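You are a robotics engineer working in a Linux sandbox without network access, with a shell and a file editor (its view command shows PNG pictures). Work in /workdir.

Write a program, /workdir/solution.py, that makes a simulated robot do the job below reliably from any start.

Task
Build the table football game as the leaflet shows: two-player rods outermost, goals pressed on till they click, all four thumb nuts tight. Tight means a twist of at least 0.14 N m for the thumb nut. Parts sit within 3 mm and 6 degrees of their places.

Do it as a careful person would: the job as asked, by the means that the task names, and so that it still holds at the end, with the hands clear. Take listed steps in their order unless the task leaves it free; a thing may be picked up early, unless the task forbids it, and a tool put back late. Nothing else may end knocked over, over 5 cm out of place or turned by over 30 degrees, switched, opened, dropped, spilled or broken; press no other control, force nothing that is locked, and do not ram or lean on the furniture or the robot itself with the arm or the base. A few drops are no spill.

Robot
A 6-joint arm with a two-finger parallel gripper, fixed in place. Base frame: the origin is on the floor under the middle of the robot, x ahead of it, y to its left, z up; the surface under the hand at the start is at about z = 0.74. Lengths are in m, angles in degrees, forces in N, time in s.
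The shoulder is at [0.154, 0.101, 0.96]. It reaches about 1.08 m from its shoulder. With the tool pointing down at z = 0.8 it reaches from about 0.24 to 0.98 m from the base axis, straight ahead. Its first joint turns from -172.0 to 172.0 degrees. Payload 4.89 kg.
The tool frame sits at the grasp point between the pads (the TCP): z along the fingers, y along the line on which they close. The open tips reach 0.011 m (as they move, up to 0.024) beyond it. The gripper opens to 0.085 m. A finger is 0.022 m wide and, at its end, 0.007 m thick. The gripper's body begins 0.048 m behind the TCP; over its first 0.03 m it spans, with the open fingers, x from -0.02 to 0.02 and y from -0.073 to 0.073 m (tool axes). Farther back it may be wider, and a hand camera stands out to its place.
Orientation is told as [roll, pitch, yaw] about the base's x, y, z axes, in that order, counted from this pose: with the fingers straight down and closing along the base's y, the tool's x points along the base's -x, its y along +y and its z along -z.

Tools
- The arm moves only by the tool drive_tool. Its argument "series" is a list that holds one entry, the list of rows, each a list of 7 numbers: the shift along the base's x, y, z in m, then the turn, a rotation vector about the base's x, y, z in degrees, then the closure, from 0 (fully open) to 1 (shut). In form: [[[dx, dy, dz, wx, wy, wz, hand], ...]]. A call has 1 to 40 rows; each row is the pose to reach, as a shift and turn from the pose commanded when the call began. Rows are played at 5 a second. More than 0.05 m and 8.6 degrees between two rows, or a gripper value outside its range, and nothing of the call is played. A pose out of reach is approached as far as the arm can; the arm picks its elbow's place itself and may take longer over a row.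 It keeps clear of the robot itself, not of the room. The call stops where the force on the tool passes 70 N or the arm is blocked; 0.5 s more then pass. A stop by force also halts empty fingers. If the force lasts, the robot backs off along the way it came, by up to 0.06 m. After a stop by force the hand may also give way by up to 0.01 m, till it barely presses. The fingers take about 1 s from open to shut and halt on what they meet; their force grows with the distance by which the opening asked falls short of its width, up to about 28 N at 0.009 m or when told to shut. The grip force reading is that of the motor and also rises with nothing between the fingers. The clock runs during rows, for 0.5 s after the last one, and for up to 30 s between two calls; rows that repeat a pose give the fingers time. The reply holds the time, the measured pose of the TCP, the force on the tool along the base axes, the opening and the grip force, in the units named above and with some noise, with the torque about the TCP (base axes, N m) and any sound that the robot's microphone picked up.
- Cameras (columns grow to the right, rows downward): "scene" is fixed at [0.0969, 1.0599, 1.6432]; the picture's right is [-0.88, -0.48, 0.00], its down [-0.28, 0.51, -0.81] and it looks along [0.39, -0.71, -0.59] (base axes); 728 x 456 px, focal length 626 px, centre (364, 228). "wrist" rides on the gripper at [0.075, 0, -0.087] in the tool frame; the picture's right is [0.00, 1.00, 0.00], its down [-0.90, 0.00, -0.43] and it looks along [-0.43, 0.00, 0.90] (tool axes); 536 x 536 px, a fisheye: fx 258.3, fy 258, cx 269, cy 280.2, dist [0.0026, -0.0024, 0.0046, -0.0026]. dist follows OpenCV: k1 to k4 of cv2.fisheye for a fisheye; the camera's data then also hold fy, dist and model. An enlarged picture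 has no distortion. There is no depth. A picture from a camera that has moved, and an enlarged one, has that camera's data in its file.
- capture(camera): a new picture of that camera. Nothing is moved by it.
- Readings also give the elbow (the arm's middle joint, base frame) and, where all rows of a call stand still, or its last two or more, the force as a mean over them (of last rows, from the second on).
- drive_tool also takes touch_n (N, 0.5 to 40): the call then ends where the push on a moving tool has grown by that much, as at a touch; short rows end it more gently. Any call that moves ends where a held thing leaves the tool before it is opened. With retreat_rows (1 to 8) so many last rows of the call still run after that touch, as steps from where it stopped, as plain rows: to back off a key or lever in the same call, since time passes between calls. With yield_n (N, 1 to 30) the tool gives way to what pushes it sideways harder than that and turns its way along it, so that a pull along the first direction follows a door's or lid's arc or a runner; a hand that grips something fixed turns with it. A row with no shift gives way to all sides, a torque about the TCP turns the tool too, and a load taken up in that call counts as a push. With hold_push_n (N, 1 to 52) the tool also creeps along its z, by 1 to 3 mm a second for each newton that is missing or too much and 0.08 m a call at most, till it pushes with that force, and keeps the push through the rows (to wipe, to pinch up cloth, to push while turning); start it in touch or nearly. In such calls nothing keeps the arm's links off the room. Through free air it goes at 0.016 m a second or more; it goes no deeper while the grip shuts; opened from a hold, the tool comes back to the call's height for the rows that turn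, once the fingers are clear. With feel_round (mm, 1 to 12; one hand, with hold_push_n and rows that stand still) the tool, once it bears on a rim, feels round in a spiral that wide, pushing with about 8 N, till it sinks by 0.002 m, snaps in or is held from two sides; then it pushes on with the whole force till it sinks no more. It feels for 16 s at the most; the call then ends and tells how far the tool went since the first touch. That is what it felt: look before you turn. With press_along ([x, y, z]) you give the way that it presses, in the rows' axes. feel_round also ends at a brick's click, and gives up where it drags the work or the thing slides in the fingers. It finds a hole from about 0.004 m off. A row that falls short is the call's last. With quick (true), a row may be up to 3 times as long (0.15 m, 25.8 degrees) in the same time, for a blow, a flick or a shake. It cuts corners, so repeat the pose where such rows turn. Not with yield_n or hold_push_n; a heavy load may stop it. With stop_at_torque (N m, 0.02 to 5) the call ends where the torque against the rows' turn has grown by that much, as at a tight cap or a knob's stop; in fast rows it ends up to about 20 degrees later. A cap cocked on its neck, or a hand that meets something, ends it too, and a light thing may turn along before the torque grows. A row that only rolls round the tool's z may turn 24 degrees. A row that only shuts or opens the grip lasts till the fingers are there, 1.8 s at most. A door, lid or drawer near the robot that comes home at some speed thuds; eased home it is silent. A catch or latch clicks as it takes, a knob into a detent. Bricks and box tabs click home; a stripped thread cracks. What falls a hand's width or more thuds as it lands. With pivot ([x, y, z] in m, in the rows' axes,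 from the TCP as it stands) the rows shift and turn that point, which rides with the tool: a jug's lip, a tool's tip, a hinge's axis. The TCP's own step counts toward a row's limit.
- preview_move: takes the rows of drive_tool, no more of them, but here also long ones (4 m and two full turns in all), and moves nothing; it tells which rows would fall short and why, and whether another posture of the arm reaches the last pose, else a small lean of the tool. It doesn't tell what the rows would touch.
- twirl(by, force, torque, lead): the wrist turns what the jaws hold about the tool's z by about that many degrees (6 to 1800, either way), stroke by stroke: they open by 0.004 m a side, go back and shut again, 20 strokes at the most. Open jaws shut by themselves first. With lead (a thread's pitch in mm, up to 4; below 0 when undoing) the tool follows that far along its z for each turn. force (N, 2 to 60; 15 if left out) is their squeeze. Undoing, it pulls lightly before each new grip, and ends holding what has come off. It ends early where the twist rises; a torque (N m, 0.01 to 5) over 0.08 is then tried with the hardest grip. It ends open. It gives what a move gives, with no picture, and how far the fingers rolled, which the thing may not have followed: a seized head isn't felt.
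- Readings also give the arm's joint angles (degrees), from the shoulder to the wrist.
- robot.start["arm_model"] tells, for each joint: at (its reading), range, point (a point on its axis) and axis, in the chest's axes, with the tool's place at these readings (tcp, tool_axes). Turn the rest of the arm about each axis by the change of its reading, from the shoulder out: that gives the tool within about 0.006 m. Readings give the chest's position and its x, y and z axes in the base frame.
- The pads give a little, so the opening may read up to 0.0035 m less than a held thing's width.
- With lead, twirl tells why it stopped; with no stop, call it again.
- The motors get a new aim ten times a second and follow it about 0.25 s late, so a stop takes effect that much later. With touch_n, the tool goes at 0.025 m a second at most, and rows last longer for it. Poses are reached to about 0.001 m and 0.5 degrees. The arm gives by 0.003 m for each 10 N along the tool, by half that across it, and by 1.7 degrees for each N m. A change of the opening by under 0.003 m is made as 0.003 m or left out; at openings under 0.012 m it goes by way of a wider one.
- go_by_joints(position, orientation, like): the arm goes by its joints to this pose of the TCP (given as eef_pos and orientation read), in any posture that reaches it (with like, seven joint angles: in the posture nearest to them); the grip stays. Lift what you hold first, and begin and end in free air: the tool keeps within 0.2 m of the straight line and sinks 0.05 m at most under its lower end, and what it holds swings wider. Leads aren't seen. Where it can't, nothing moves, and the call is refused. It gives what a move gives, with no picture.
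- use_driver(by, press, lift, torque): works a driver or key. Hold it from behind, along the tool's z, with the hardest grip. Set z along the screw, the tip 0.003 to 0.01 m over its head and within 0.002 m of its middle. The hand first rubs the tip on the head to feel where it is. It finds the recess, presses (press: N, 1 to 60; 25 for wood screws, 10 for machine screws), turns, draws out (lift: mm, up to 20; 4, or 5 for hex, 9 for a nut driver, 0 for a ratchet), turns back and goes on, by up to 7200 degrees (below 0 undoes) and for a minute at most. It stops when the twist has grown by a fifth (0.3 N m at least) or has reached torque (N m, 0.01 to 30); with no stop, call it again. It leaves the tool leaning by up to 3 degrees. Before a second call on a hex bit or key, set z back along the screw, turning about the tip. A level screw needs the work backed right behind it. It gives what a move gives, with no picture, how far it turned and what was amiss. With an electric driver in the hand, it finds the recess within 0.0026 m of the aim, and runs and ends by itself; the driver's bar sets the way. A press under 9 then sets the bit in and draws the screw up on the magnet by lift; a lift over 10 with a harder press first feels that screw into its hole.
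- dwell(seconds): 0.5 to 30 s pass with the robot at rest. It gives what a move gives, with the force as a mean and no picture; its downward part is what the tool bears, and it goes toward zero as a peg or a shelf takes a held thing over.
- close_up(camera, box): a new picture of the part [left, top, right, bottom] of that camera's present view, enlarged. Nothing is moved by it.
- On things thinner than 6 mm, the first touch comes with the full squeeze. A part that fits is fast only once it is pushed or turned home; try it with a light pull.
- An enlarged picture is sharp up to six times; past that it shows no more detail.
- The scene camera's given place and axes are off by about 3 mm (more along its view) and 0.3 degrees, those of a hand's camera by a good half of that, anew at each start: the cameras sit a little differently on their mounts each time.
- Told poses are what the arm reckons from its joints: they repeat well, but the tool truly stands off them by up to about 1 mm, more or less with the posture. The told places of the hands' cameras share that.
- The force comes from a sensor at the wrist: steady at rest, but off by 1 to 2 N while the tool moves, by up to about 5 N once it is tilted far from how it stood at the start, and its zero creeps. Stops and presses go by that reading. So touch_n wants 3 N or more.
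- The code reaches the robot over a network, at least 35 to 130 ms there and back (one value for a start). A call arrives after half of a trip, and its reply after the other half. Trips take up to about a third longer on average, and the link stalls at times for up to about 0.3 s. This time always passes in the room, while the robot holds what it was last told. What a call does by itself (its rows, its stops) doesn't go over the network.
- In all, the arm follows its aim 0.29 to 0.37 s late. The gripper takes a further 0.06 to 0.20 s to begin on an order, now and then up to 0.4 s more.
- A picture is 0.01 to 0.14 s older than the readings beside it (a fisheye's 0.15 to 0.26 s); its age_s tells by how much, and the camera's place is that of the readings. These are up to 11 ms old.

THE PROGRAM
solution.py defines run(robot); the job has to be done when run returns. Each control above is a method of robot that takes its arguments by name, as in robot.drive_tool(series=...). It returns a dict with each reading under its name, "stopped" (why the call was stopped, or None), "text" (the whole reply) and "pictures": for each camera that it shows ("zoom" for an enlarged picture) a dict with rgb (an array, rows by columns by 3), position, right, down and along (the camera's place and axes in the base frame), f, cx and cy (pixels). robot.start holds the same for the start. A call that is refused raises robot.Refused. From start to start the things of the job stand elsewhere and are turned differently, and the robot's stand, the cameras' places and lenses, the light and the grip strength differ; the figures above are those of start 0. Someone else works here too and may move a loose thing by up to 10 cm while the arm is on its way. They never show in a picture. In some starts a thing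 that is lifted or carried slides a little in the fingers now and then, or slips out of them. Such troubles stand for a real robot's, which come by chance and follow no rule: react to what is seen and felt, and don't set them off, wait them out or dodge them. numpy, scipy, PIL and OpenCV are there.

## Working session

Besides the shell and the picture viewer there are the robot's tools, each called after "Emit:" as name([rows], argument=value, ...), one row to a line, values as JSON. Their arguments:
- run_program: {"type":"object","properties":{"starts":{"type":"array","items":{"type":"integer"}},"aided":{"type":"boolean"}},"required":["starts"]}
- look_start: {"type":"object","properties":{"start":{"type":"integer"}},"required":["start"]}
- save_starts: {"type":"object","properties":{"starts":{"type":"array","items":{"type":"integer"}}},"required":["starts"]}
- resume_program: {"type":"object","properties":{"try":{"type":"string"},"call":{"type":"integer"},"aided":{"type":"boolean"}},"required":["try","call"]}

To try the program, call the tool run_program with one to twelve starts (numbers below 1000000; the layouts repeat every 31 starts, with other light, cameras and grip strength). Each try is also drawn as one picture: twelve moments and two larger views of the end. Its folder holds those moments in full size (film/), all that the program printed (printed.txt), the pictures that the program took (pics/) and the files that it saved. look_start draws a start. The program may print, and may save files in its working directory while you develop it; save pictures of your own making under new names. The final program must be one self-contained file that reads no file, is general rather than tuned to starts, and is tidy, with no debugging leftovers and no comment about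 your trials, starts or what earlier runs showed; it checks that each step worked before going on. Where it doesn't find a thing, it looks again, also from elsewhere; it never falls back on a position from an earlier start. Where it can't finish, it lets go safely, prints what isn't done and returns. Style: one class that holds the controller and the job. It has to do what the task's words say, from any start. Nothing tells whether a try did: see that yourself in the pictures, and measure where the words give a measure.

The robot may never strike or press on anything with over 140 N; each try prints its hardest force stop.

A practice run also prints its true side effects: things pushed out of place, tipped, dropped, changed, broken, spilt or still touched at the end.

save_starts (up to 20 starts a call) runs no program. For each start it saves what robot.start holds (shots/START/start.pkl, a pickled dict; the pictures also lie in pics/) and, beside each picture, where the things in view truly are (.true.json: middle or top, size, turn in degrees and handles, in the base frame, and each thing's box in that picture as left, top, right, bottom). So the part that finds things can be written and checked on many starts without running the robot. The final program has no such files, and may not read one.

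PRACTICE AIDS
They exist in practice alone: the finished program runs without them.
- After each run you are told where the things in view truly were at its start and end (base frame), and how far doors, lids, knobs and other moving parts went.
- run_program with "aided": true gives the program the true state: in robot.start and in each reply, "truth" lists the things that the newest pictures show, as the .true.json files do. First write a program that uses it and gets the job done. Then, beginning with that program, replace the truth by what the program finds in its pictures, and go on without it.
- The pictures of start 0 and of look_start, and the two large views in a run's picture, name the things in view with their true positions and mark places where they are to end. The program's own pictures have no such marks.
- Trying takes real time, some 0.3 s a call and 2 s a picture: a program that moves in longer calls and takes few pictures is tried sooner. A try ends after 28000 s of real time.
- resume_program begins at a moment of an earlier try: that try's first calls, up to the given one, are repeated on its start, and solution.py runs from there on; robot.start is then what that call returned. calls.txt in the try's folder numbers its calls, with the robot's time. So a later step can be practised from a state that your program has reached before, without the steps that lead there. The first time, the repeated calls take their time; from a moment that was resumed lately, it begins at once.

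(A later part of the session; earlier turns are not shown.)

```bash
cd /workdir && cat src/c_vision.py src/d_search.py
```

```text
# --------------------------------------------------------------- pictures

def view_of(picture, correction=np.eye(4)):
    """A picture with its camera's pose; the correction acts in the camera's own frame."""
    left, _, right = np.linalg.svd(np.array([picture[k] for k in ('right', 'down', 'along')]).T)
    told = shift(*picture['position'])
    told[:3, :3] = left @ right
    return Record(rgb=np.asarray(picture['rgb'], np.float32), told=told, pose=told @ correction,
                  focal=np.array([picture['f'], picture.get('fy', picture['f'])]),
                  centre=np.array([picture['cx'], picture['cy']]) - 0.5,
                  fisheye=picture.get('dist'), hiders=[], maps={})


def project(view, points):
    local = (points - view.pose[:3, 3]) @ view.pose[:3, :3]
    if view.fisheye is None:
        return local[..., :2] / np.maximum(local[..., 2:], 1e-4) * view.focal + view.centre
    off_axis = np.maximum(np.linalg.norm(local[..., :2], axis=-1, keepdims=True), 1e-9)
    angle = np.arctan2(off_axis, local[..., 2:])
    angle = angle * np.polyval([*view.fisheye[::-1], 1], np.minimum(angle, 1.3) ** 2)
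    return local[..., :2] / off_axis * angle * view.focal + view.centre


def in_picture(view, pixels, margin=0):
    size = np.array(view.rgb.shape[1::-1])
    inside = ((pixels >= margin) & (pixels <= size - 1 - margin)).all(-1)
    if view.fisheye is not None:
        inside &= np.linalg.norm(pixels - view.centre, axis=-1) < 1.08 * view.focal[0] - margin
    return inside


def sample(image, pixels, border=0):
    pixels = pixels.astype(np.float32)
    return cv2.remap(image, pixels[..., 0], pixels[..., 1], cv2.INTER_LINEAR,
                     borderValue=(border,) * 4)


def hidden(points, eye, shape, pose, grow=-0.15 * MM):
    """Which points the model hides from the eye."""
    back = inverse(pose)
    points, eye = carry(back, points), carry(back, eye)
    rays = eye - points
    nearest = np.clip(((shape.middle - points) * rays).sum(1) / (rays * rays).sum(1), 0, 1)
    near = np.linalg.norm(points + nearest[:, None] * rays - shape.middle, axis=1) < shape.radius + MM
    normals = shape.planes[..., :3].reshape(-1, 3).T
    size = (near.sum(), *shape.planes.shape[:2])
    height = (points[near] @ normals).reshape(size) + shape.planes[..., 3] - grow
    rate = (rays[near] @ normals).reshape(size)
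    rate[rate == 0] = 1e-12
    crossing = -height / rate
    enter = np.where(rate < 0, crossing, 0).max(2)
    leave = np.where(rate > 0, crossing, 1).min(2)
    near[near] = (np.maximum(enter, 0) < np.minimum(leave, 1)).any(1)
    return near


def visible_edges(view, shape, pose, hiders=(), most=700):
    """Points on the edges that the view shows: place, direction, and whether it is a white line."""
    eye = carry(inverse(pose), view.pose[:3, 3])
    edges = [shape.edges]
    middle, axis, radius, slope = np.split(shape.rounds, [3, 6, 7], axis=1)
    to_eye = eye - middle
    height = (to_eye * axis).sum(1, keepdims=True)
    across = to_eye - height * axis
    cosine = (radius + slope * height) / np.maximum(np.linalg.norm(across, axis=1, keepdims=True), 1e-9)
    for side in (-1, 1):
        outward = (cosine * unit(across)
                   + side * np.sqrt(np.maximum(1 - cosine ** 2, 0)) * np.cross(axis, unit(across)))
        outline = np.hstack([middle + radius * outward, unit(axis + slope * outward), 0 * radius])
        edges.append(outline[np.abs(cosine[:, 0]) < 0.98])
    edges = np.vstack(edges)
    edges = edges[in_picture(view, project(view, carry(pose, edges[:, :3])), 6)]
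    edges = edges[::len(edges) // (3 * most) + 1]
    edges = edges[~hidden(carry(pose, edges[:, :3]), view.pose[:3, 3], shape, pose)]
    edges = edges[::len(edges) // most + 1]
    for other, where in [*view.hiders, *hiders]:
        edges = edges[~hidden(carry(pose, edges[:, :3]), view.pose[:3, 3], other, where, 0.7 * MM)]
    return edges


def match_edges(view, shape, pose, edges, reach):
    """Looks across each edge, up to the reach, for the step in the picture that belongs to it."""
    points = carry(pose, edges[:, :3])
    pixels = project(view, points)
    along = unit(project(view, points + 0.1 * MM * edges[:, 3:6] @ pose[:3, :3].T) - pixels)
    normal = along[:, ::-1] * [1, -1]
    gradient = np.stack([((project(view, points + 0.1 * MM * axis) - pixels) * normal).sum(1)
                         for axis in np.eye(3)], 1) / (0.1 * MM)
    scale = np.linalg.norm(gradient, axis=1)
    spread = np.maximum(reach * scale, 1.5)[:, None]
    is_line = edges[:, 6:] > 0
    stride = np.maximum(np.maximum(spread / 18, 0.5), is_line * 0.3 * MM * scale[:, None])
    steps = np.arange(-26, 27) * stride
    across = pixels[:, None] + normal[:, None] * steps[..., None]
    profile = sum(sample(view.rgb, across + k * along[:, None]) for k in (-2, -1, 0, 1, 2)) / 5
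    if shape.shaded:
        grey = profile.mean(2, keepdims=True) + 6
        profile = 110 * ((profile + 6) / grey) ** 2 * (grey / 110) ** 0.5
    taps = np.arange(-7, 8)
    step_kernel = taps * np.exp(-taps ** 2 / 6)
    line_kernel = (1 - taps ** 2 / 7) * np.exp(-taps ** 2 / 14)
    light = (profile + 10) ** 2.2
    gain = 8 / 2.2 / light[:, 18:35].mean(1, keepdims=True) ** (1.7 / 2.2)
    step = cv2.filter2D(light * gain, -1, step_kernel[None] / step_kernel[8:].sum())
    line = cv2.filter2D(profile.min(2), -1, (line_kernel - line_kernel.mean())[None] / 4)
    strength = np.where(is_line, line - 8, np.sqrt((step ** 2).mean(2))).clip(0)
    strength *= in_picture(view, across, 4)
    peaks = (strength >= np.roll(strength, 1, 1)) & (strength > np.roll(strength, -1, 1))
    merit = peaks * (np.abs(steps) <= spread) * strength / (strength + 25) * np.exp(-(steps / spread) ** 2)
    best, rows = np.clip(merit.argmax(1), 1, 51), np.arange(len(edges))
    before, peak, after = (strength[rows, best + k] for k in (-1, 0, 1))
    offset = steps[rows, best] + stride[:, 0] * (after - before) / np.maximum(4 * peak - 2 * (before + after), 1e-6)
    weight = np.clip((peak - 3) / 12, 0, 1) * (merit.max(1) > 0)
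    return Record(points=points, pixels=pixels, normal=normal, gradient=gradient, scale=scale,
                  offset=np.where(weight > 0, offset, 0), weight=weight)


def fit(views, shape, pose, freedom, reach=3 * MM, hiders=(), axes=None):
    """Fits the model's edges to the views.

    The freedom tells how far the pose is expected to be off: mm along and degrees
    about the given axes (the model's own by default). Returns the pose, the share
    of the visible edges that were met, and how many there were.
    """
    anchor = shift(*carry(pose, shape.middle))
    anchor[:3, :3] = (pose if axes is None else axes)[:3, :3]
    prior = np.diag(1 / np.r_[np.array(freedom[:3]) * MM, np.radians(freedom[3:])] ** 2)
    start, step, share, count = inverse(anchor) @ pose, np.zeros(6), 0.0, 0
    for stage in (1, 0.7, 0.5, 0.3, 0.2, 0.12, 0.08):
        frame = anchor @ small_motion(step)
        matches = []
        for view in views:
            edges = visible_edges(view, shape, frame @ start, hiders)
            if len(edges):
                matches.append(match_edges(view, shape, frame @ start, edges, max(reach * stage, 0.5 * MM)))
        count = sum(len(match.points) for match in matches)
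        if count < 12:
            return pose, 0.0, count
        points, gradient, scale, offset, weight = (
            np.concatenate([getattr(match, key) for match in matches])
            for key in ('points', 'gradient', 'scale', 'offset', 'weight'))
        gradient = gradient @ anchor[:3, :3]
        lever = (points - frame[:3, 3]) @ anchor[:3, :3]
        jacobian = np.hstack([gradient, np.cross(lever, gradient)])
        noise = np.hypot(0.5, 0.1 * MM * scale)
        change = np.zeros(6)
        for _ in range(6):
            miss = offset - jacobian @ change
            tolerance = np.maximum(0.4 * reach * stage * scale, 1.5 * noise)
            trust = weight / (1 + (miss / tolerance) ** 2) ** 2 / noise ** 2 * min(1, 60 / count)
            change = np.linalg.solve(jacobian.T * trust @ jacobian + prior,
                                     jacobian.T @ (trust * offset) - prior @ step)
        moved = small_motion(np.r_[np.zeros(3), change[3:]]) @ small_motion(np.r_[np.zeros(3), step[3:]])
        step = np.r_[step[:3] + change[:3], motion_of(moved)[3:]]
        share = np.mean((weight > 0.15) & (np.abs(miss) < np.maximum(1.0, 0.35 * MM * scale)))
    return small_motion(motion_of(anchor @ small_motion(step) @ start)), share, count


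def edge_support(view, shape, pose, hiders=()):
    """The model's edge points that the view bears out, less those that it does not."""
    edges = visible_edges(view, shape, pose, hiders, most=5000)
    if not len(edges):
        return 0.0
    match = match_edges(view, shape, pose, edges, 0.8 * MM)
    near = np.abs(match.offset) < np.maximum(1.0, 0.5 * MM * match.scale)
    return (2 * match.weight * near - 1).sum()


def slid_to_match(view, shape, pose, direction, span, hiders=()):
    """Slides the model along the direction to where the view bears out most of its edges."""
    poses = [shift(*direction * offset) @ pose for offset in np.arange(-span, span, 1.5 * MM)]
    return max([pose, *poses], key=lambda one: edge_support(view, shape, one, hiders))


# ---------------------------------------------------------- finding things

TABLE = 0.74
CELL, PLAN_CORNER, PLAN_SIZE = 2.5 * MM, np.array([0.0, -1.1]), (520, 880)
PLAN_LEVEL = TABLE + 0.02


def colours_of(view):
    """The picture's colour classes, judged against the colour of the table."""
    logs = np.log(cv2.GaussianBlur(view.rgb, (0, 0), 0.7) + 4)
    red, blue, light = logs[..., 0] - logs[..., 1], logs[..., 2] - logs[..., 1], logs[..., 1]
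    table = (red < -0.02) & (red > -0.35) & (blue > -0.03) & (blue < 0.22) & (light > 4.0)
    table[int(0.63 * len(table)):] = False
    usual = [np.median(c[table]) if table.sum() > 2000 else fallback
             for c, fallback in ((red, -0.12), (blue, 0.08), (light, 4.8))]
    red, blue, light = red - usual[0], blue - usual[1], light - usual[2]
    warm = red - blue
    white = (warm > 0.17) & (warm < 0.52) & (red > 0.05) & (blue < -0.04) & (light > -0.25)
    paper = cv2.morphologyEx(np.uint8(white), cv2.MORPH_OPEN, np.ones((4, 4)))
    return {'red': (red > 0.35) & (blue > -0.4 * red) & (blue < 0.2),
            'blue': (blue > 0.2) & (red < 0.12),
            'green': (red < -0.15) & (blue < -0.25),
            'white': white,
            'paper': cv2.morphologyEx(paper, cv2.MORPH_CLOSE, np.ones((37, 37))),
            'black': ((np.hypot(red - 0.12, blue + 0.05) < 0.22) & (light < -0.12)
                      & ((warm > 0.14) | (light < -0.95))),
            'brown': (red > 0.28) & (blue < -0.4 * red) & (blue > -1.02 * red),
            'wood': (blue < -0.95 * red) & (blue > -2 * red) & (warm > 0.5),
            'brass': (red > 0.03) & (blue < -1.8 * red) & (warm > 0.55),
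            'table': (np.hypot(red, blue) < 0.1) & (light > -0.9)}


def paint(view, shape, pose, *colours):
    """The outlines of the model's solids, as the view shows them on the plan (in 1/16 cells)."""
    eye, outlines = view.pose[:3, 3], []
    for solid in shape.solids:
        if not colours or solid.colour in colours:
            rays = carry(pose, solid.corners) - eye
            places = eye[:2] + rays[:, :2] * (PLAN_LEVEL - eye[2]) / np.minimum(rays[:, 2:], -5 * MM)
            outlines.append(cv2.convexHull(((places - PLAN_CORNER) / CELL * 16).round().astype(np.int32)))
    return outlines


def fill(outlines, size=PLAN_SIZE, corner=(0, 0)):
    mask = np.zeros(size[::-1], np.uint8)
    for outline in outlines:
        cv2.fillConvexPoly(mask, outline - 16 * np.int32(corner), 255, cv2.LINE_AA, 4)
    return (mask > 200).astype(np.uint8)


def evidence(view, colour, known):
    """A plan of the table: 1 where the colour is, -1 where it is not, 0 where hidden or explained."""
    if not view.maps:
        cells = np.stack(np.meshgrid(*map(np.arange, PLAN_SIZE)), -1) * CELL + PLAN_CORNER
        pixels = project(view, np.dstack([cells, np.full(cells.shape[:2], PLAN_LEVEL)]))
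        covered = fill([outline for hider in view.hiders for outline in paint(view, *hider)])
        seen = in_picture(view, pixels, 3) & (cv2.dilate(covered, np.ones((7, 7))) == 0)
        view.maps = {name: ((sample(np.float32(mask), pixels) > 0.5) * 2 - 1).astype(np.int8) * seen
                     for name, mask in colours_of(view).items()}
    explained = fill([outline for other in known for outline in paint(view, *other, colour, 'other')])
    plan = view.maps[colour].astype(np.float32)
    plan[(cv2.dilate(explained, np.ones((5, 5))) > 0) & (plan > 0)] = 0
    return plan


def stencil(view, shape, pose, colour):
    """Weights for the model's outline and the margin round it, and their corner on the plan."""
    outlines = paint(view, shape, pose, colour)
    spots = np.vstack(outlines).reshape(-1, 2) // 16
    corner = spots.min(0) - 4
    size = np.minimum(spots.max(0) + 6 - corner, 400)
    inside, whole = fill(outlines, size, corner), fill(paint(view, shape, pose), size, corner)
    margin = cv2.dilate(inside, np.ones((7, 7))) > cv2.dilate(whole, np.ones((3, 3)))
    return np.float32(inside / max(inside.sum(), 1) - margin / max(margin.sum(), 1)) / 2, corner


def slide(view, plan, shape, pose, colour, box=None, reach=0):
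    """Shifts the model to where it matches the plan best, with its thickest place within the box.

    Returns the match, 1 at best, and the pose.
    """
    weights, corner = stencil(view, shape, pose, colour)
    low, size = corner - reach, np.array([2 * reach + 1] * 2)
    if box is not None:
        low, size = box[:2] - cv2.minMaxLoc(cv2.GaussianBlur(weights, (0, 0), 2.5))[3], box[2:4]
    window = cv2.warpAffine(plan, np.float32([[1, 0, -low[0]], [0, 1, -low[1]]]),
                            size + weights.shape[::-1] - 1, flags=cv2.INTER_NEAREST)
    _, match, _, place = cv2.minMaxLoc(cv2.matchTemplate(window, weights, cv2.TM_CCORR))
    eye = view.pose[2, 3]
    scale = (eye - carry(pose, shape.heart)[2]) / (eye - PLAN_LEVEL)
    return match, shift(*(low + place - corner) * CELL * scale) @ pose


def likeness(view, shape, pose, known):
    """How well the model's colours match the view."""
    colours = {solid.colour for solid in shape.solids} - {'other'}
    return np.mean([slide(view, evidence(view, colour, known), shape, pose, colour, reach=1)[0]
                    for colour in colours])


def spun(shape, pose, degrees):
    return about(carry(pose, shape.heart), degrees) @ pose


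def search(view, shape, rests, known, near=None):
    """The places in the view that look like the model: (match, pose), the best first."""
    plan = evidence(view, shape.colour, known)
    blobs = cv2.morphologyEx(np.uint8(plan > 0), cv2.MORPH_OPEN, np.ones((2, 2)))
    blobs = cv2.morphologyEx(blobs, cv2.MORPH_CLOSE, np.ones((3, 3)))
    _, _, boxes, middles = cv2.connectedComponentsWithStats(blobs)
    found = []
    for box, middle in zip(boxes[1:], middles[1:] * CELL + PLAN_CORNER):
        if box[4] < 15 or near is not None and np.linalg.norm(middle - near[:2]) > 0.16 + shape.radius:
            continue
        for rest in rests:
            start = shift(*middle - carry(rest, shape.heart)[:2], TABLE) @ rest
            if not 0.12 < box[4] / max((stencil(view, shape, start, shape.colour)[0] > 0).sum(), 1) < 20:
                continue
            yaws = shape.yaws if rest[2, 2] > 0.9 else range(0, 360, 10)
            tries = [slide(view, plan, shape, spun(shape, start, yaw), shape.colour, box) for yaw in yaws]
            match, pose = max(tries, key=lambda one: one[0])
            for step in (0, 5, 2.5, 1.2) if match > 0.15 else ():
                match, pose = max((slide(view, plan, shape, spun(shape, pose, by), shape.colour, reach=5)
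                                   for by in {-step, 0, step}), key=lambda one: one[0])
            found.append((match, pose))
    return sorted(found, key=lambda one: -one[0])


def raised_clear(view, shape, pose, known):
    """Slides a model that would lie within other things up its line of sight, till it rests on them."""
    ray = view.pose[:3, 3] - carry(pose, shape.middle)
    for rise in np.arange(0, 0.033, 0.002):
        if all(gap(shape, shift(*ray * rise / ray[2]) @ pose, *other, 0) > -2.5 * MM for other in known):
            return shift(*ray * (rise and rise + 2 * MM) / ray[2]) @ pose
    return pose


def fit_resting(view, shape, pose, known, reach=5 * MM):
    if shape.slack:
        return fit([view], shape, pose, shape.slack, reach, known)
    return fit([view], shape, pose, (5, 5, 1.5 if shape.period else 0.4, 0.3, 0.3, 3), reach, known, axes=np.eye(4))


def right_way_round(views, shape, pose, known, doubt=0.0):
    """Tells a model's pose from its twin, which has to match better by the doubt."""
    def merit(pose):
        return sum(edge_support(view, shape, fit_resting(view, shape, pose, known, 3 * MM)[0], known)
                   / (len(shape.edges) + len(shape.rounds)) + likeness(view, shape, pose, known) for view in views)

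    if not shape.twin:
        return pose
    middle = shift(*shape.middle)
    twin = pose @ middle @ turn('z', 180) @ inverse(middle)
    views = [view for view in views if likeness(view, shape, pose, known) > 0.1]
    return twin if merit(twin) > merit(pose) + doubt else pose


def clashes(shape, pose, known):
    return any(gap(shape, pose, *other, 0) < -4.5 * MM for other in known)


def find(views, shape, rests, known, allowed, guess=None):
    """The pose of the model that the views bear out best, or None. With a guess, it looks near that."""
    near = None if guess is None else carry(guess, shape.middle)
    tries = [(match, pose, view) for view in views for match, pose in search(view, shape, rests, known, near)
             if match > 0.25 and allowed(carry(pose, shape.middle))]
    tries = sorted(tries, key=lambda one: -one[0])[:5]
    tries = [(raised_clear(view, shape, pose, known) if shape.radius < 0.06 else pose, view)
             for match, pose, view in tries if match > tries[0][0] - 0.3]
    best, found = 0.85, None
    for start, view in tries + [(guess, view) for view in views if guess is not None]:
        pose, share, _ = fit_resting(view, shape, start, known)
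        twins = [spun(shape, pose, by) for by in ((0, 180) if shape.twin else (0,))]
        match = max(likeness(view, shape, twin, known) for twin in twins)
        echo = max([likeness(other, shape, pose, known) for other in views if other is not view], default=0)
        merit = match + share + 0.4 * echo - 0.3 * clashes(shape, pose, known) + 0.1 * (start is guess)
        if match > 0.25 and merit > best and (guess is None or share > 0.55 - 0.2 * shape.shaded):
            best, found, witness = merit, pose, view
    if found is not None and shape.repeats:
        found = slid_to_match(witness, shape, found, found[:3, 0], 0.08, known)
        found = fit_resting(witness, shape, found, known, 3 * MM)[0]
    return None if found is None else right_way_round(views, shape, found, known)


def climbed(views, shape, pose, known):
    """Lifts and tilts the model, step by step, to where its outline matches the views best."""
    def judged(pose):
        match, pose = slide(views[0], plans[0], shape, pose, shape.colour, reach=3)
        return match + sum(slide(view, plan, shape, pose, shape.colour)[0]
                           for view, plan in zip(views[1:], plans[1:])), pose

    plans = [evidence(view, shape.colour, known) for view in views]
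    ray, heart = unit(views[0].pose[:3, 3] - carry(pose, shape.heart)), shift(*shape.heart)
    levers = [max(np.delete(shape.high - shape.low, k).max() / 2, 0.03) for k in range(3)]
    best, pose = max((judged(shift(*ray * rise) @ pose) for rise in np.arange(0, 0.08, 0.01)), key=lambda one: one[0])
    for size in (12 * MM, 6 * MM, 3 * MM):
        for _ in range(12):
            moves = [shift(*ray * step) @ pose for step in (-size, size)]
            moves += [pose @ heart @ small_motion(np.r_[0, 0, 0, axis * step / lever]) @ inverse(heart)
                      for axis, lever in zip(np.eye(3), levers) for step in (-size, size)]
            match, moved = max(map(judged, moves), key=lambda one: one[0])
            if match < best + 0.004:
                break
            best, pose = match, moved
    return pose


def find_fallen(views, shape, known, near):
    """The pose of a model that may lie anyhow, also on other things, from views of it from several sides; or None."""
    tries = [one for view in views for one in search(view, shape, shape.rests + shape.fallen, known, near)]
    starts = []
    for match, pose in sorted(tries, key=lambda one: -one[0]):
        if match > 0.15 and all(np.dot(apart(pose, other), (1, MM)) > 0.03 for other in starts):
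            starts += [pose, spun(shape, pose, 180)] if shape.period else [pose]
    best, found = 0.95, None
    for start, free in itertools.product(starts[:10], (False, True)):
        pose = climbed(views, shape, start, known) if free else start
        freedom = (5, 5, 5, 8, 8, 8) if free or shape.slack else (5, 5, 1, 0.3, 0.3, 5)
        for reach in (6 * MM, 3 * MM):
            pose, share, _ = fit(views, shape, pose, freedom, reach, known, axes=np.eye(4))
        match = np.mean([likeness(view, shape, pose, known) for view in views])
        merit = match + share - 0.2 * clashes(shape, pose, known) - 0.06 * free
        if match > 0.25 and share > 0.5 - 0.15 * shape.shaded and merit > best:
            best, found = merit, pose
    return None if found is None else right_way_round(views, shape, found, known)


def table_bounds(views):
    """The lowest and the highest x and y of the table top's near part."""
    cells = []
    for view in views:
        top = cv2.erode(np.uint8(evidence(view, 'table', []) > 0), np.ones((3, 3)))
        top[:, int((0.92 - PLAN_CORNER[0]) / CELL):] = 0
        _, labels, boxes, _ = cv2.connectedComponentsWithStats(top)
        cells.append(np.argwhere(labels == 1 + boxes[1:, 4].argmax())[:, ::-1])
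    return np.percentile(np.vstack(cells), (0, 100), axis=0) * CELL + PLAN_CORNER
```

```bash
cd /workdir && cat src/e_arm.py; sed -n 1,260p src/f_control.py
```

```text
# -------------------------------------------------------------------- arm

DOWN = turn('y', 180)                   # the tool's axes at orientation [0, 0, 0]
FULL_OPENING = 0.085
FIRST_JOINT = np.array([0.06, 0.0, 0.96])
SIDE_OFFSET, WRIST_LINK, TOOL_LENGTH, ARM_LENGTH = 0.1336, 0.0997, 0.2423, 0.805
ROLL_LIMIT = 170
GIVE = 0.3 * MM                         # how far the arm gives along the tool, for each newton


def wrist_of(place, pointing):
    """The frame from which the last joint counts, that of the fourth joint, and the arm's stretch."""
    wrist = place - TOOL_LENGTH * pointing - FIRST_JOINT
    first = np.arctan2(wrist[1], wrist[0]) - np.arcsin(min(1, SIDE_OFFSET / np.hypot(*wrist[:2])))
    ahead, side = np.array([[np.cos(first), np.sin(first), 0], [-np.sin(first), np.cos(first), 0]])
    back = unit(np.cross(side, pointing))
    joint = wrist + WRIST_LINK * back
    last, fourth = shift(*place), shift(*FIRST_JOINT + joint)
    last[:3, :3] = np.array([back, np.cross(pointing, back), pointing]).T
    fourth[:3, :3] = np.array([ahead, side, Z]).T
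    return Record(last=last, fourth=fourth, stretch=np.hypot(joint @ ahead, joint[2]))


def wrist_at(pose):
    return wrist_of(pose[:3, 3], pose[:3, 2])


def roll_of(pose):
    return heading(pose[:3, 0] @ wrist_at(pose).last[:3, :3])


def reachable(pose):
    return pose[2, 2] < -0.5 and 0.22 < wrist_at(pose).stretch < ARM_LENGTH and abs(roll_of(pose)) < ROLL_LIMIT


def tool_pose(place, yaw=0.0, pitch=0.0):
    return shift(*place) @ turn('yz', pitch, yaw) @ DOWN


def path(start, end, stride, swing):
    """Poses along the straight line, turning the way that the last joint allows."""
    rolls = roll_of(start), roll_of(end)
    count = max(1, int(np.linalg.norm(end[:3, 3] - start[:3, 3]) / stride + 0.999))
    while True:
        poses = [start]
        for share in np.linspace(0, 1, count + 1)[1:]:
            place, pointing = (start[:3, k] + share * (end[:3, k] - start[:3, k]) for k in (3, 2))
            roll = rolls[0] + share * (rolls[1] - rolls[0])
            poses.append(wrist_of(place, unit(pointing)).last @ turn('z', roll))
        widest = max(apart(*pair)[1] for pair in zip(poses, poses[1:]))
        if widest <= swing:
            return poses[1:]
        count = max(count + 1, int(count * min(widest / swing, 4)))


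def route(corners, stride, swing):
    """The paths from each corner to the next."""
    return [pose for start, end in zip(corners, corners[1:]) if not np.allclose(start, end)
            for pose in path(start, end, stride, swing)]


def nearest_on(line, pose):
    """The pose on the way through the line's poses that is nearest to the given one."""
    way = [start @ small_motion(share * motion_of(inverse(start) @ end))
           for start, end in zip(line, line[1:]) for share in np.linspace(0, 1, 21)]
    return min(way, key=lambda one: np.dot(apart(one, pose), (1, 0.5 * MM)))


def within_reach(pose):
    """The pose, drawn in toward the robot as far as is needed."""
    inward = shift(*unit((FIRST_JOINT - pose[:3, 3]) * [1, 1, 0]) * 0.01)
    while wrist_at(pose).stretch > ARM_LENGTH:
        pose = inward @ pose
    return pose


# ---------------------------------------------------------------- the kit

def grip(width, holds, depth, floor, turns=(0, 180), slants=(), sides=(), squares=0,
         stance=UPRIGHT, cost=0, fits=True):
    """The ways to hold a part across that width when it rests in the stance; lengths are given in mm.

    The fingers close on one of the holds, the best first, with their tips that deep beyond it
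    but not under the floor. The turns are the directions in which they may close, 0 being along
    y. They may lean, slant and shift to the sides; up to a certain slant they square the part
    as they shut. A grasp has a cost, the tool's pose in the part's frame, the part's pose in
    the shut hand, and tells whether it is firm enough to fit the part with.
    """
    def lacking(tool):
        return max(0, floor * MM - carry(tool, tips)[:, 2].min())

    def both_ways(values):
        return 0, *values, *(-value for value in values)

    width, depth, grasps = width * MM, depth * MM, []
    forward = shift(z=depth - tip_reach(width))
    tips = [(x, y, tip_reach(width)) for x in (-0.011, 0.011) for y in (-width / 2 - 0.007, width / 2 + 0.007)]
    for (rank, hold), yaw, lean, side, slant in itertools.product(
            enumerate(holds), turns, range(-50, 51, 10), both_ways(sides), both_ways(slants)):
        square = shift(*carry(stance, np.array(hold) * MM)) @ turn('yz', lean, yaw) @ DOWN
        square = square @ shift(x=side * MM + 0.7 * np.sign(lean) * lacking(square @ forward))
        tool, firm = square @ turn('x', slant) @ forward, abs(slant) <= squares
        raised = inverse(stance) @ shift(z=lacking(tool))
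        awkward = (rank + 1) // 2 * 1.5 + abs(lean) / 10 + abs(side) / 3 + abs(slant) / 3 + 3 * (not firm)
        if lacking(tool) < 0.6 * depth + 3 * MM:
            grasps.append(Record(cost=cost + awkward, tool=raised @ tool, fits=fits and firm, width=width,
                                 widest=width + 3.3 * MM + 0.4 * MM * abs(slant),
                                 held=inverse(raised @ (square @ forward if firm else tool))))
    return grasps


def grips_fallen(stances, *arguments, **options):
    """Grasps for a part that has fallen over; it is stood up, and taken anew, before it is fitted."""
    return [grasp for stance in stances for grasp in grip(*arguments, stance=stance, cost=5, fits=False, **options)]


def fingertip_presses():
    """Openings and poses of the tool that set a fingertip on a small top at the origin, the plainest first."""
    postures = sorted(itertools.product(range(-40, 41, 10), range(-5, 40, 5), (0, 4, 7)),
                      key=lambda posture: np.abs(posture) @ (1, 1, 2))
    for (lean, slant, inset), yaw, opening in itertools.product(postures, range(0, 360, 30), (0, FULL_OPENING)):
        across = -opening / 2 - 0.0035 if opening else 0.007 * np.sign(slant)
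        tip = shift(-0.011 * np.sign(lean), across, tip_reach(opening))
        yield opening, tool_pose(0 * Z, yaw, lean) @ shift(y=inset * MM) @ turn('x', slant) @ inverse(tip)


def kind(shape, grasps, entry, bears=3, stand_off=0):
    """How a part is handled; lengths are given in mm.

    It comes down the stand-off behind its seat, meets its guides at the entry height over
    the seat, and is as far in as it goes by itself once it bears.
    """
    return Record(shape=shape, grasps=sorted(grasps, key=lambda grasp: grasp.cost), entry=entry * MM,
                  bears=bears * MM, stand_off=stand_off * MM)


def kit():
    """The kinds of parts, in the order in which they are looked for."""
    kinds, across, any_way, slants = {}, (90, 270), range(0, 360, 15), (8, 16, 24, 32)
    for colour in ('red', 'blue'):
        shape = goal_model(colour)
        grasps = grip(66, [(0, 0, 23)], 11, 7, slants=(8, 16))
        grasps += grip(32, [(0, -20, 23), (0, 20, 23)], 11, 7, across, slants, cost=4, fits=False)
        grasps += grips_fallen(shape.fallen, 66, [(0, 0, 22)], 7, 2)
        grasps += grips_fallen(shape.fallen[2:], 66, [(-15, 0, 25), (15, 0, 25)], 2, 2)
        grasps += grips_fallen(shape.fallen[:2], 34, [(0, -25, 17), (0, 25, 17)], -2, 2, across, slants)
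        kinds[f'{colour} goal'] = kind(shape, grasps, PIN_TOP, 3.2, stand_off=3)
        for name, players, holds in (('three', (-50, 0, 50), (-25, 25, -90)), ('two', (-38, 38), (-15, 0, 15, -90))):
            grasps = [grasp for roll in (8, 16, 24, 36, 48, 60, 75, 90, 0) for way in {roll, -roll}
                      for grasp in grip(6, [(0, y, 0) for y in holds], 9 if roll < 70 else 6, -20, across,
                                        stance=turn('y', way), cost=roll / 4)]
            kinds[f'{colour} {name}-player rod'] = kind(rod_model(colour, players), grasps, NOTCH_DEPTH, 5)
        shape = score_bar_model(colour)
        grasps = grip(16, [(0, y, 5) for y in (0, -15, 15, -28, 28)], 4, 1, across, (8, 16))
        grasps += grips_fallen(shape.fallen, 25, [(0, y, 12.5) for y in (20, 10, 30)], 5, 1, across)
        grasps += [grasp for stance in shape.fallen
                   for grasp in grips_fallen([stance], 3.5, [(3.5 * stance[2, 0], -40.2, 22.5)], 1.5, 1.5)]
        kinds[f'{colour} score bar'] = kind(shape, grasps, 6, 2.5)
    shape = end_wall_model()
    grasps = grip(22, [(0, 0, 41), (0, -45, 38), (0, 45, 38)], 14, 15, across, (8, 24, 32), squares=8)
    grasps += [grasp for stance in shape.fallen for y in (-66, 66)
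               for grasp in grips_fallen([stance], 72, [(8.5 * stance[2, 0], y, 11.5), (0, y, 14)], 3, 2)]
    grasps += grips_fallen(shape.fallen, 18, [(0, 0, 41)], 6, 2, across)
    kinds['end wall'] = kind(shape, grasps, STUD_TOP)
    shape = side_wall_model()
    grasps = grip(8, [(x, 0, 36) for x in (0, -30, 30)], 14, 18, slants=(8, 16, 24), squares=24)
    grasps += grip(8, [(x, 0, 43) for x in (0, -60, 60, -120, 120)], 7, 18, slants=(35, 42), squares=42, cost=3)
    grasps += grips_fallen(shape.fallen[1:], 50, [(x, 0, 25) for x in (0, -64, 64)], 3, 1)
    kinds['side wall'] = kind(shape, grasps, WALL)
    grasps = grip(22, [(x, 0, 5) for x in (0, -30, 30, -60, 60)], 5, 0.5, slants=(8, 16))
    kinds['top rail'] = kind(rail_model(), grasps, STUD_TOP - WALL)
    cramped = dict(slants=[12], sides=[7], cost=2, fits=False)
    grasps = grip(20, [(0, 0, 10)], 6, 3, any_way, sides=[4]) + grip(20, [(0, 0, 10)], 6, 3, any_way[::2], **cramped)
    kinds['ball'] = kind(ball_model(), grasps, 2, 3.5)
    shape = nut_model()
    grasps = grip(20, [(0, 0, 7)], 4, 2.5, any_way, sides=[4])
    grasps += grips_fallen(shape.fallen, 20, [(0, 0, 6)], 5, 2, across, [12], sides=(4, 7))
    grasps += grips_fallen(shape.fallen, 12, [(0, 0, 6)], 5, 2, slants=[12], sides=(4, 7))
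    kinds['thumb nut'] = kind(shape, grasps, STUD_TOP - WALL - RAIL, 7.2)
    return kinds


def leaflet_steps():
    """Each part's seat on the board, in the leaflet's order."""
    steps = [('end wall', -STUD_X, 0, 0, 0), ('end wall', STUD_X, 0, 0, 180),
             ('side wall', 0, STUD_Y, 0, 0), ('side wall', 0, -STUD_Y, 0, 0),
             ('red goal', -PIN_X, 0, 0, 0), ('blue goal', PIN_X, 0, 0, 180),
             ('red three-player rod', NOTCHES[2], 0, ROD_HEIGHT, 0),
             ('red two-player rod', NOTCHES[0], 0, ROD_HEIGHT, 0),
             ('blue three-player rod', NOTCHES[1], 0, ROD_HEIGHT, 180),
             ('blue two-player rod', NOTCHES[3], 0, ROD_HEIGHT, 180),
             *[('top rail', 0, STUD_Y * s, WALL, 0) for s in (1, -1)],
             *[('thumb nut', STUD_X * s, STUD_Y * t, WALL + RAIL, 0)
               for s, t in ((1, 1), (-1, -1), (-1, 1), (1, -1))],
             ('red score bar', -STUD_X, 0, WALL, 180), ('blue score bar', STUD_X, 0, WALL, 180),
             *[('ball', 0, STUD_Y * s, WALL + RAIL - 2, 0) for s in (1, -1)]]
    return [Record(name=name, seat=shift(x * MM, y * MM, z * MM) @ turn('z', yaw), part=None, tries=0)
            for name, x, y, z, yaw in steps]


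class Trouble(Exception):
    """An attempt went wrong; the step can be tried again."""


class Failure(Exception):
    """The job can not be finished."""


class TableFootball:
    """The controller and the job."""

    HOVER = 0.085                       # how far the tool stands back to look at a part
    DETOUR = 10                         # the cost of having to take a part a second time
    NUT_TORQUE = 0.25                   # N m
    STATIONS = (0.55, 0.22, -0.10, -0.40, -0.68)

    def __init__(self, robot):
        self.robot = robot
        self.reading = robot.start
        self.aim = self.tool()          # the commanded pose
        self.opening = FULL_OPENING
        self.zero = self.wrench()
        self.correction = np.eye(4)
        self.kinds = kit()
        self.steps = leaflet_steps()
        self.things = []
        self.pitch = self.table = self.bare = None
        self.headroom = 0.018           # the room kept on the way from place to place
        self.back = 1.012               # the room's wall is beyond this x
        self.load = self.held = None    # the part in the hand and its pose in the tool's frame
        self.grasp = None               # the way in which it was taken
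        self.misses = []                # the tool's poses at grasps that failed

    # ------------------------------------------------------------- moving

    def tool(self):
        return shift(*self.reading['eef_pos']) @ turn('xyz', *self.reading['orientation']) @ DOWN

    def wrench(self):
        return np.r_[self.reading.get('mean force', self.reading['force']), self.reading['ft_torque']]

    def holding(self):
        return self.reading['width'] > max(self.grasp.width - 4.7 * MM, 0.5 * MM)

    def order(self, control, **arguments):
        try:
            self.reading = control(**arguments)
        except self.robot.Refused as refusal:
            raise Trouble(f'a move was refused: {refusal}')

    def drive(self, poses, **options):
        """Plays the poses as rows. Returns whether the last of them was reached."""
        closure = float(np.clip(1 - self.opening / FULL_OPENING, 0, 1))
        while poses:
            rows = []
            for pose in poses[:40]:
                swing = np.degrees(motion_of(pose @ inverse(self.aim))[3:])
                if np.linalg.norm(swing) > 170:
                    break
                rows.append([*map(float, np.r_[pose[:3, 3] - self.aim[:3, 3], swing]), closure])
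            self.order(self.robot.drive_tool, series=[rows], **options)
            line, poses = [self.aim] + poses[:len(rows)], poses[len(rows):]
            distance, angle = apart(line[-1], self.tool())
            reached = not self.reading['stopped'] and distance < 0.02 and angle < 4
            self.aim = line[-1] if reached else nearest_on(line, self.tool())
            if self.load and not self.holding():
                raise Trouble('it has left the fingers')
            if not reached:
                return False
        return True

    def move(self, pose, stride=0.03, swing=8.0, rest=0, **options):
        return self.drive(path(self.aim, pose, stride, swing) + [pose] * rest, **options)

    def set_fingers(self, opening):
        self.opening = opening
        self.drive([self.aim] * 2)

    def known(self, *without):
        return [(thing.shape, thing.pose) for thing in self.things
                if not any(thing is other for other in without)]

    @staticmethod
    def hand(opening, whole=True):
        return hand_model(round(np.clip(opening, 0, FULL_OPENING) / 0.002) * 0.002, whole)

    def has_room(self, tool, opening, known, room, load=None):
        """Whether the hand, with its load, keeps that much room from the known things."""
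        bodies = [(self.hand(opening), tool), (wrist_model(), wrist_at(tool).fourth)]
        bodies += [(load.shape, tool @ self.held)] if load else []
        corners = np.vstack([carry(pose, shape.corners) for shape, pose in bodies])
        return (corners[:, 0].max() < self.back and corners[:, 2].min() > TABLE
                and all(gap(*body, *other, room) >= room for body in bodies for other in known))

    def travel(self, target):
        """Goes up, across and down to the pose, high enough to clear everything."""
        start, known = self.aim, self.known(self.load)
        opening = max(self.opening, self.reading['width'])
        lowest = max(start[2, 3], target[2, 3])
        for height, inset in itertools.product(np.arange(lowest, max(lowest, 1.1) + MM, 0.015), (2.0, 0.85)):
            first, last = (within_reach(shift(z=height - pose[2, 3]) @ pose) for pose in (start, target))
            way = [first, *(shift(x=min(0, inset - pose[0, 3])) @ pose for pose in (first, last)), last]
            if all(self.has_room(pose, opening, known, self.headroom, self.load)
                   for pose in [first] + route(way, 0.025, 8)):
                break
        lifted = shift(z=min(0.04, height - start[2, 3]) if self.load else 0) @ start
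        poses = route([start, lifted], 0.015, 8) + route([lifted, first], 0.04, 12) + [first]
        poses += route(way, 0.06, 15) + [last] * 2 + route([last, target], 0.03, 12) + [target] * 2
        if not self.drive(poses, quick=True):
            self.headroom = min(self.headroom + 0.02, 0.06)
            raise Trouble(f"the way was cut short: {self.reading['stopped']}")
        off, play = motion_of(inverse(self.aim) @ self.tool()), np.repeat([MM, 0.008], 3)
        self.aim = self.aim @ small_motion(off - off.clip(-play, play) / 2)

    # ------------------------------------------------------------ looking

    def look(self):
        view = view_of(self.robot.capture(camera='wrist')['pictures']['wrist'], self.correction)
        view.hiders = [(self.hand(self.reading['width'], False), self.tool())]
        return view

    def look_at(self, place, height, yaw, side=0):
        """A view of the place, leaning outward if it is far; the yaw counts from the arm's direction."""
        self.opening = self.opening if self.load else FULL_OPENING
        spot = shift(*place[:2], TABLE) @ turn('z', heading(place - FIRST_JOINT))
        for rise, lean in sorted(itertools.product(range(10), range(5)), key=sum):
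            pose = tool_pose([0, 0, height + 0.02 * rise], yaw - 12) @ shift(x=-0.04)
            pose = spot @ turn('xy', side, -10 * lean) @ pose
            if reachable(pose) and self.has_room(pose, self.opening, self.known(self.load), 0.02, self.load):
                self.travel(pose)
                break
        return self.look()

    def views_round(self, place):
        """More and more views: of the place, if one is given, and then of the whole table."""
        for height, yaw in ((0.22, 0), (0.3, 100), (0.3, -100)) if place is not None else ():
            yield self.look_at(place, height, yaw)
        for x, yaw, order in ((0.72, 100, 1), (0.45, 0, -1), (0.9, -100, 1)):
            for y in self.STATIONS[::order]:
                yield self.look_at(np.array([x, y, TABLE]), 0.27, yaw)

    def on_table(self, place, reach=0.85):
        near = self.pitch is None or np.linalg.norm(place - self.pitch.pose[:3, 3]) < reach
        return near and (place[:2] > self.table[0]).all() and place[1] < self.table[1, 1]

    def place(self, thing, pose):
        """Notes where the thing is, with its y upward if its looks allow it; the room's wall is beyond it."""
        shape, axis = thing.shape, pose[:3, 2] * np.sign(pose[2, 2] + 0.3)
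        if not shape.period:
            tilt = 0 if thing.name == 'ball' or axis[2] > 0.97 else np.degrees(np.arccos(axis[2]))
            yaw = heading(axis) + 90 if tilt else heading(self.pitch.pose[:, 0])
            pose = shift(*carry(pose, shape.middle)) @ turn('xz', tilt, yaw) @ shift(*-shape.middle)
        elif shape.period == 180 and pose[2, 1] < -0.5:
            pose = pose @ turn('z', 180)
        thing.pose = pose
        self.back = max(self.back, carry(pose, shape.corners)[:, 0].max() + 0.012)

    def add_thing(self, name, shape, pose):
        if pose is not None:
            self.things.append(Record(name=name, shape=shape, pose=None, seat=None))
            self.place(self.things[-1], pose)
            return self.things[-1]

    def spot(self, name, shape, views, reach=0.85):
        pose = find(views, shape, shape.rests, self.known(), lambda place: self.on_table(place, reach))
        return self.add_thing(name, shape, pose)

    def search_for(self, name, shape, place=None):
        """Looks for a thing from one place after another, and measures what looks like it from three sides."""
        mistaken = []
        for view in self.views_round(place):
            for match, pose in search(view, shape, shape.rests + shape.fallen, self.known())[:6]:
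                near = carry(pose, shape.middle)
                tried = sum(np.linalg.norm(near - other) < 0.04 for other in mistaken)
                if match > 0.2 + 0.2 * tried and self.on_table(near) and len(mistaken) < 15:
                    views = [self.look_at(near, 0.14 + shape.radius / 2, 60 * tried, side) for side in (0, 25, -25)]
                    if thing := self.add_thing(name, shape, find_fallen(views, shape, self.known(), near)):
                        return thing
                    mistaken.append(near)
        raise (Failure if place is None else Trouble)(f'the {name} is not to be seen')

    def find_again(self, part):
        self.forget(part)
        return self.search_for(part.name, part.shape, middle_of(part))

    def forget(self, thing):
        self.things = [other for other in self.things if other is not thing]

    def survey(self):
        """Looks over the table, measures the camera's mount and finds everything."""
        views = []
        for y in self.STATIONS[::1 if self.aim[1, 3] > -0.1 else -1]:
            self.travel(within_reach(tool_pose([0.63, y, 1.04], -90, 8)))
            views.append(self.look())
        self.table = table_bounds(views)
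        self.bare = np.any([evidence(view, 'table', []) > 0 for view in views], axis=0)
        self.pitch = self.spot('board', pitch_model(), views) or self.search_for('board', pitch_model())
        self.calibrate()
        for view in views:
            view.pose, view.maps = view.told @ self.correction, {}
        for name, shape in (('leaflet', leaflet_model()), ('rod rack', rod_rack_model()),
                            ('wall rack', wall_rack_model()), ('tray', tray_model())):
            self.spot(name, shape, views)
        self.spot('peg board', peg_board_model(), views, reach=1.1)
        for name, one in self.kinds.items():
            for step in self.steps:
                if step.name == name:
                    self.spot(name, one.shape, views)

    def calibrate(self):
        """Finds how the camera sits on the hand from views of the board from all round."""
        sights = []
        for yaw in (-135, -45, 45, 135):
            place = self.pitch.pose[:3, 3] + [-0.04, 0, 0.19]
            self.travel(tool_pose(place, yaw + heading(place - FIRST_JOINT) - 12))
            view = self.look()
            pose, share, _ = fit([view], self.pitch.shape, self.pitch.pose, (5, 5, 5, 1, 1, 1), 6 * MM)
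            if share > 0.5:
                sights.append((view.told, inverse(view.pose) @ pose))
        level = levelled(self.pitch.pose, TABLE + BOARD * MM)

        def misfit(guess):
            camera, board = small_motion(guess[:6]), level @ small_motion(guess[6:])
            scatter = [motion_of(inverse(board) @ told @ camera @ seen) / np.repeat([0.3 * MM, 0.002], 3)
                       for told, seen in sights]
            return np.concatenate([*scatter, guess / [*[2 * MM] * 3, *[0.004] * 3, 1, 1, 0.5 * MM, 0.001, 0.001, 1]])

        best = least_squares(misfit, np.zeros(12), x_scale=MM, loss='soft_l1').x
        self.correction, self.pitch.pose = small_motion(best[:6]), level @ small_motion(best[6:])

    def measure_board(self, view):
        """Measures the board anew, and moves the parts that sit on it along."""
        seated, shape = self.seated(), self.pitch.shape
        start = levelled(self.pitch.pose, TABLE + BOARD * MM)
        pose, share, count = fit([view], shape, start, (1.5, 1.5, 0.7, 0.1, 0.1, 0.4), 3 * MM, self.known(self.pitch))
        if share < 0.6 and count > 40:
            pose, share, count = fit([view], shape, start, (6, 6, 0.7, 0.1, 0.1, 2), 10 * MM, self.known(self.pitch))
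        moved = share < 0.6 and count > 40
        if moved:
            views = (self.look_at(start[:3, 3], 0.3, yaw) for yaw in (0, 90, -90))
            poses = (find([other], shape, shape.rests, self.known(self.pitch, *seated), self.on_table)
                     for other in views)
            pose = next((pose for pose in poses if pose is not None), start)
        self.pitch.pose = pose
        for thing in seated:
            thing.pose = pose @ thing.seat
        if moved:
            raise Trouble('the board is not where it was')

    def locate(self, part, view):
        """Measures a loose part, near where it was. Returns whether the view shows it."""
        rests = part.shape.rests if part.pose[2, 2] > 0.9 else []
        pose = find([view], part.shape, rests, self.known(part), self.on_table, part.pose)
        if pose is not None:
            self.place(part, pose)
        return pose is not None

    def measure_load(self, view):
```

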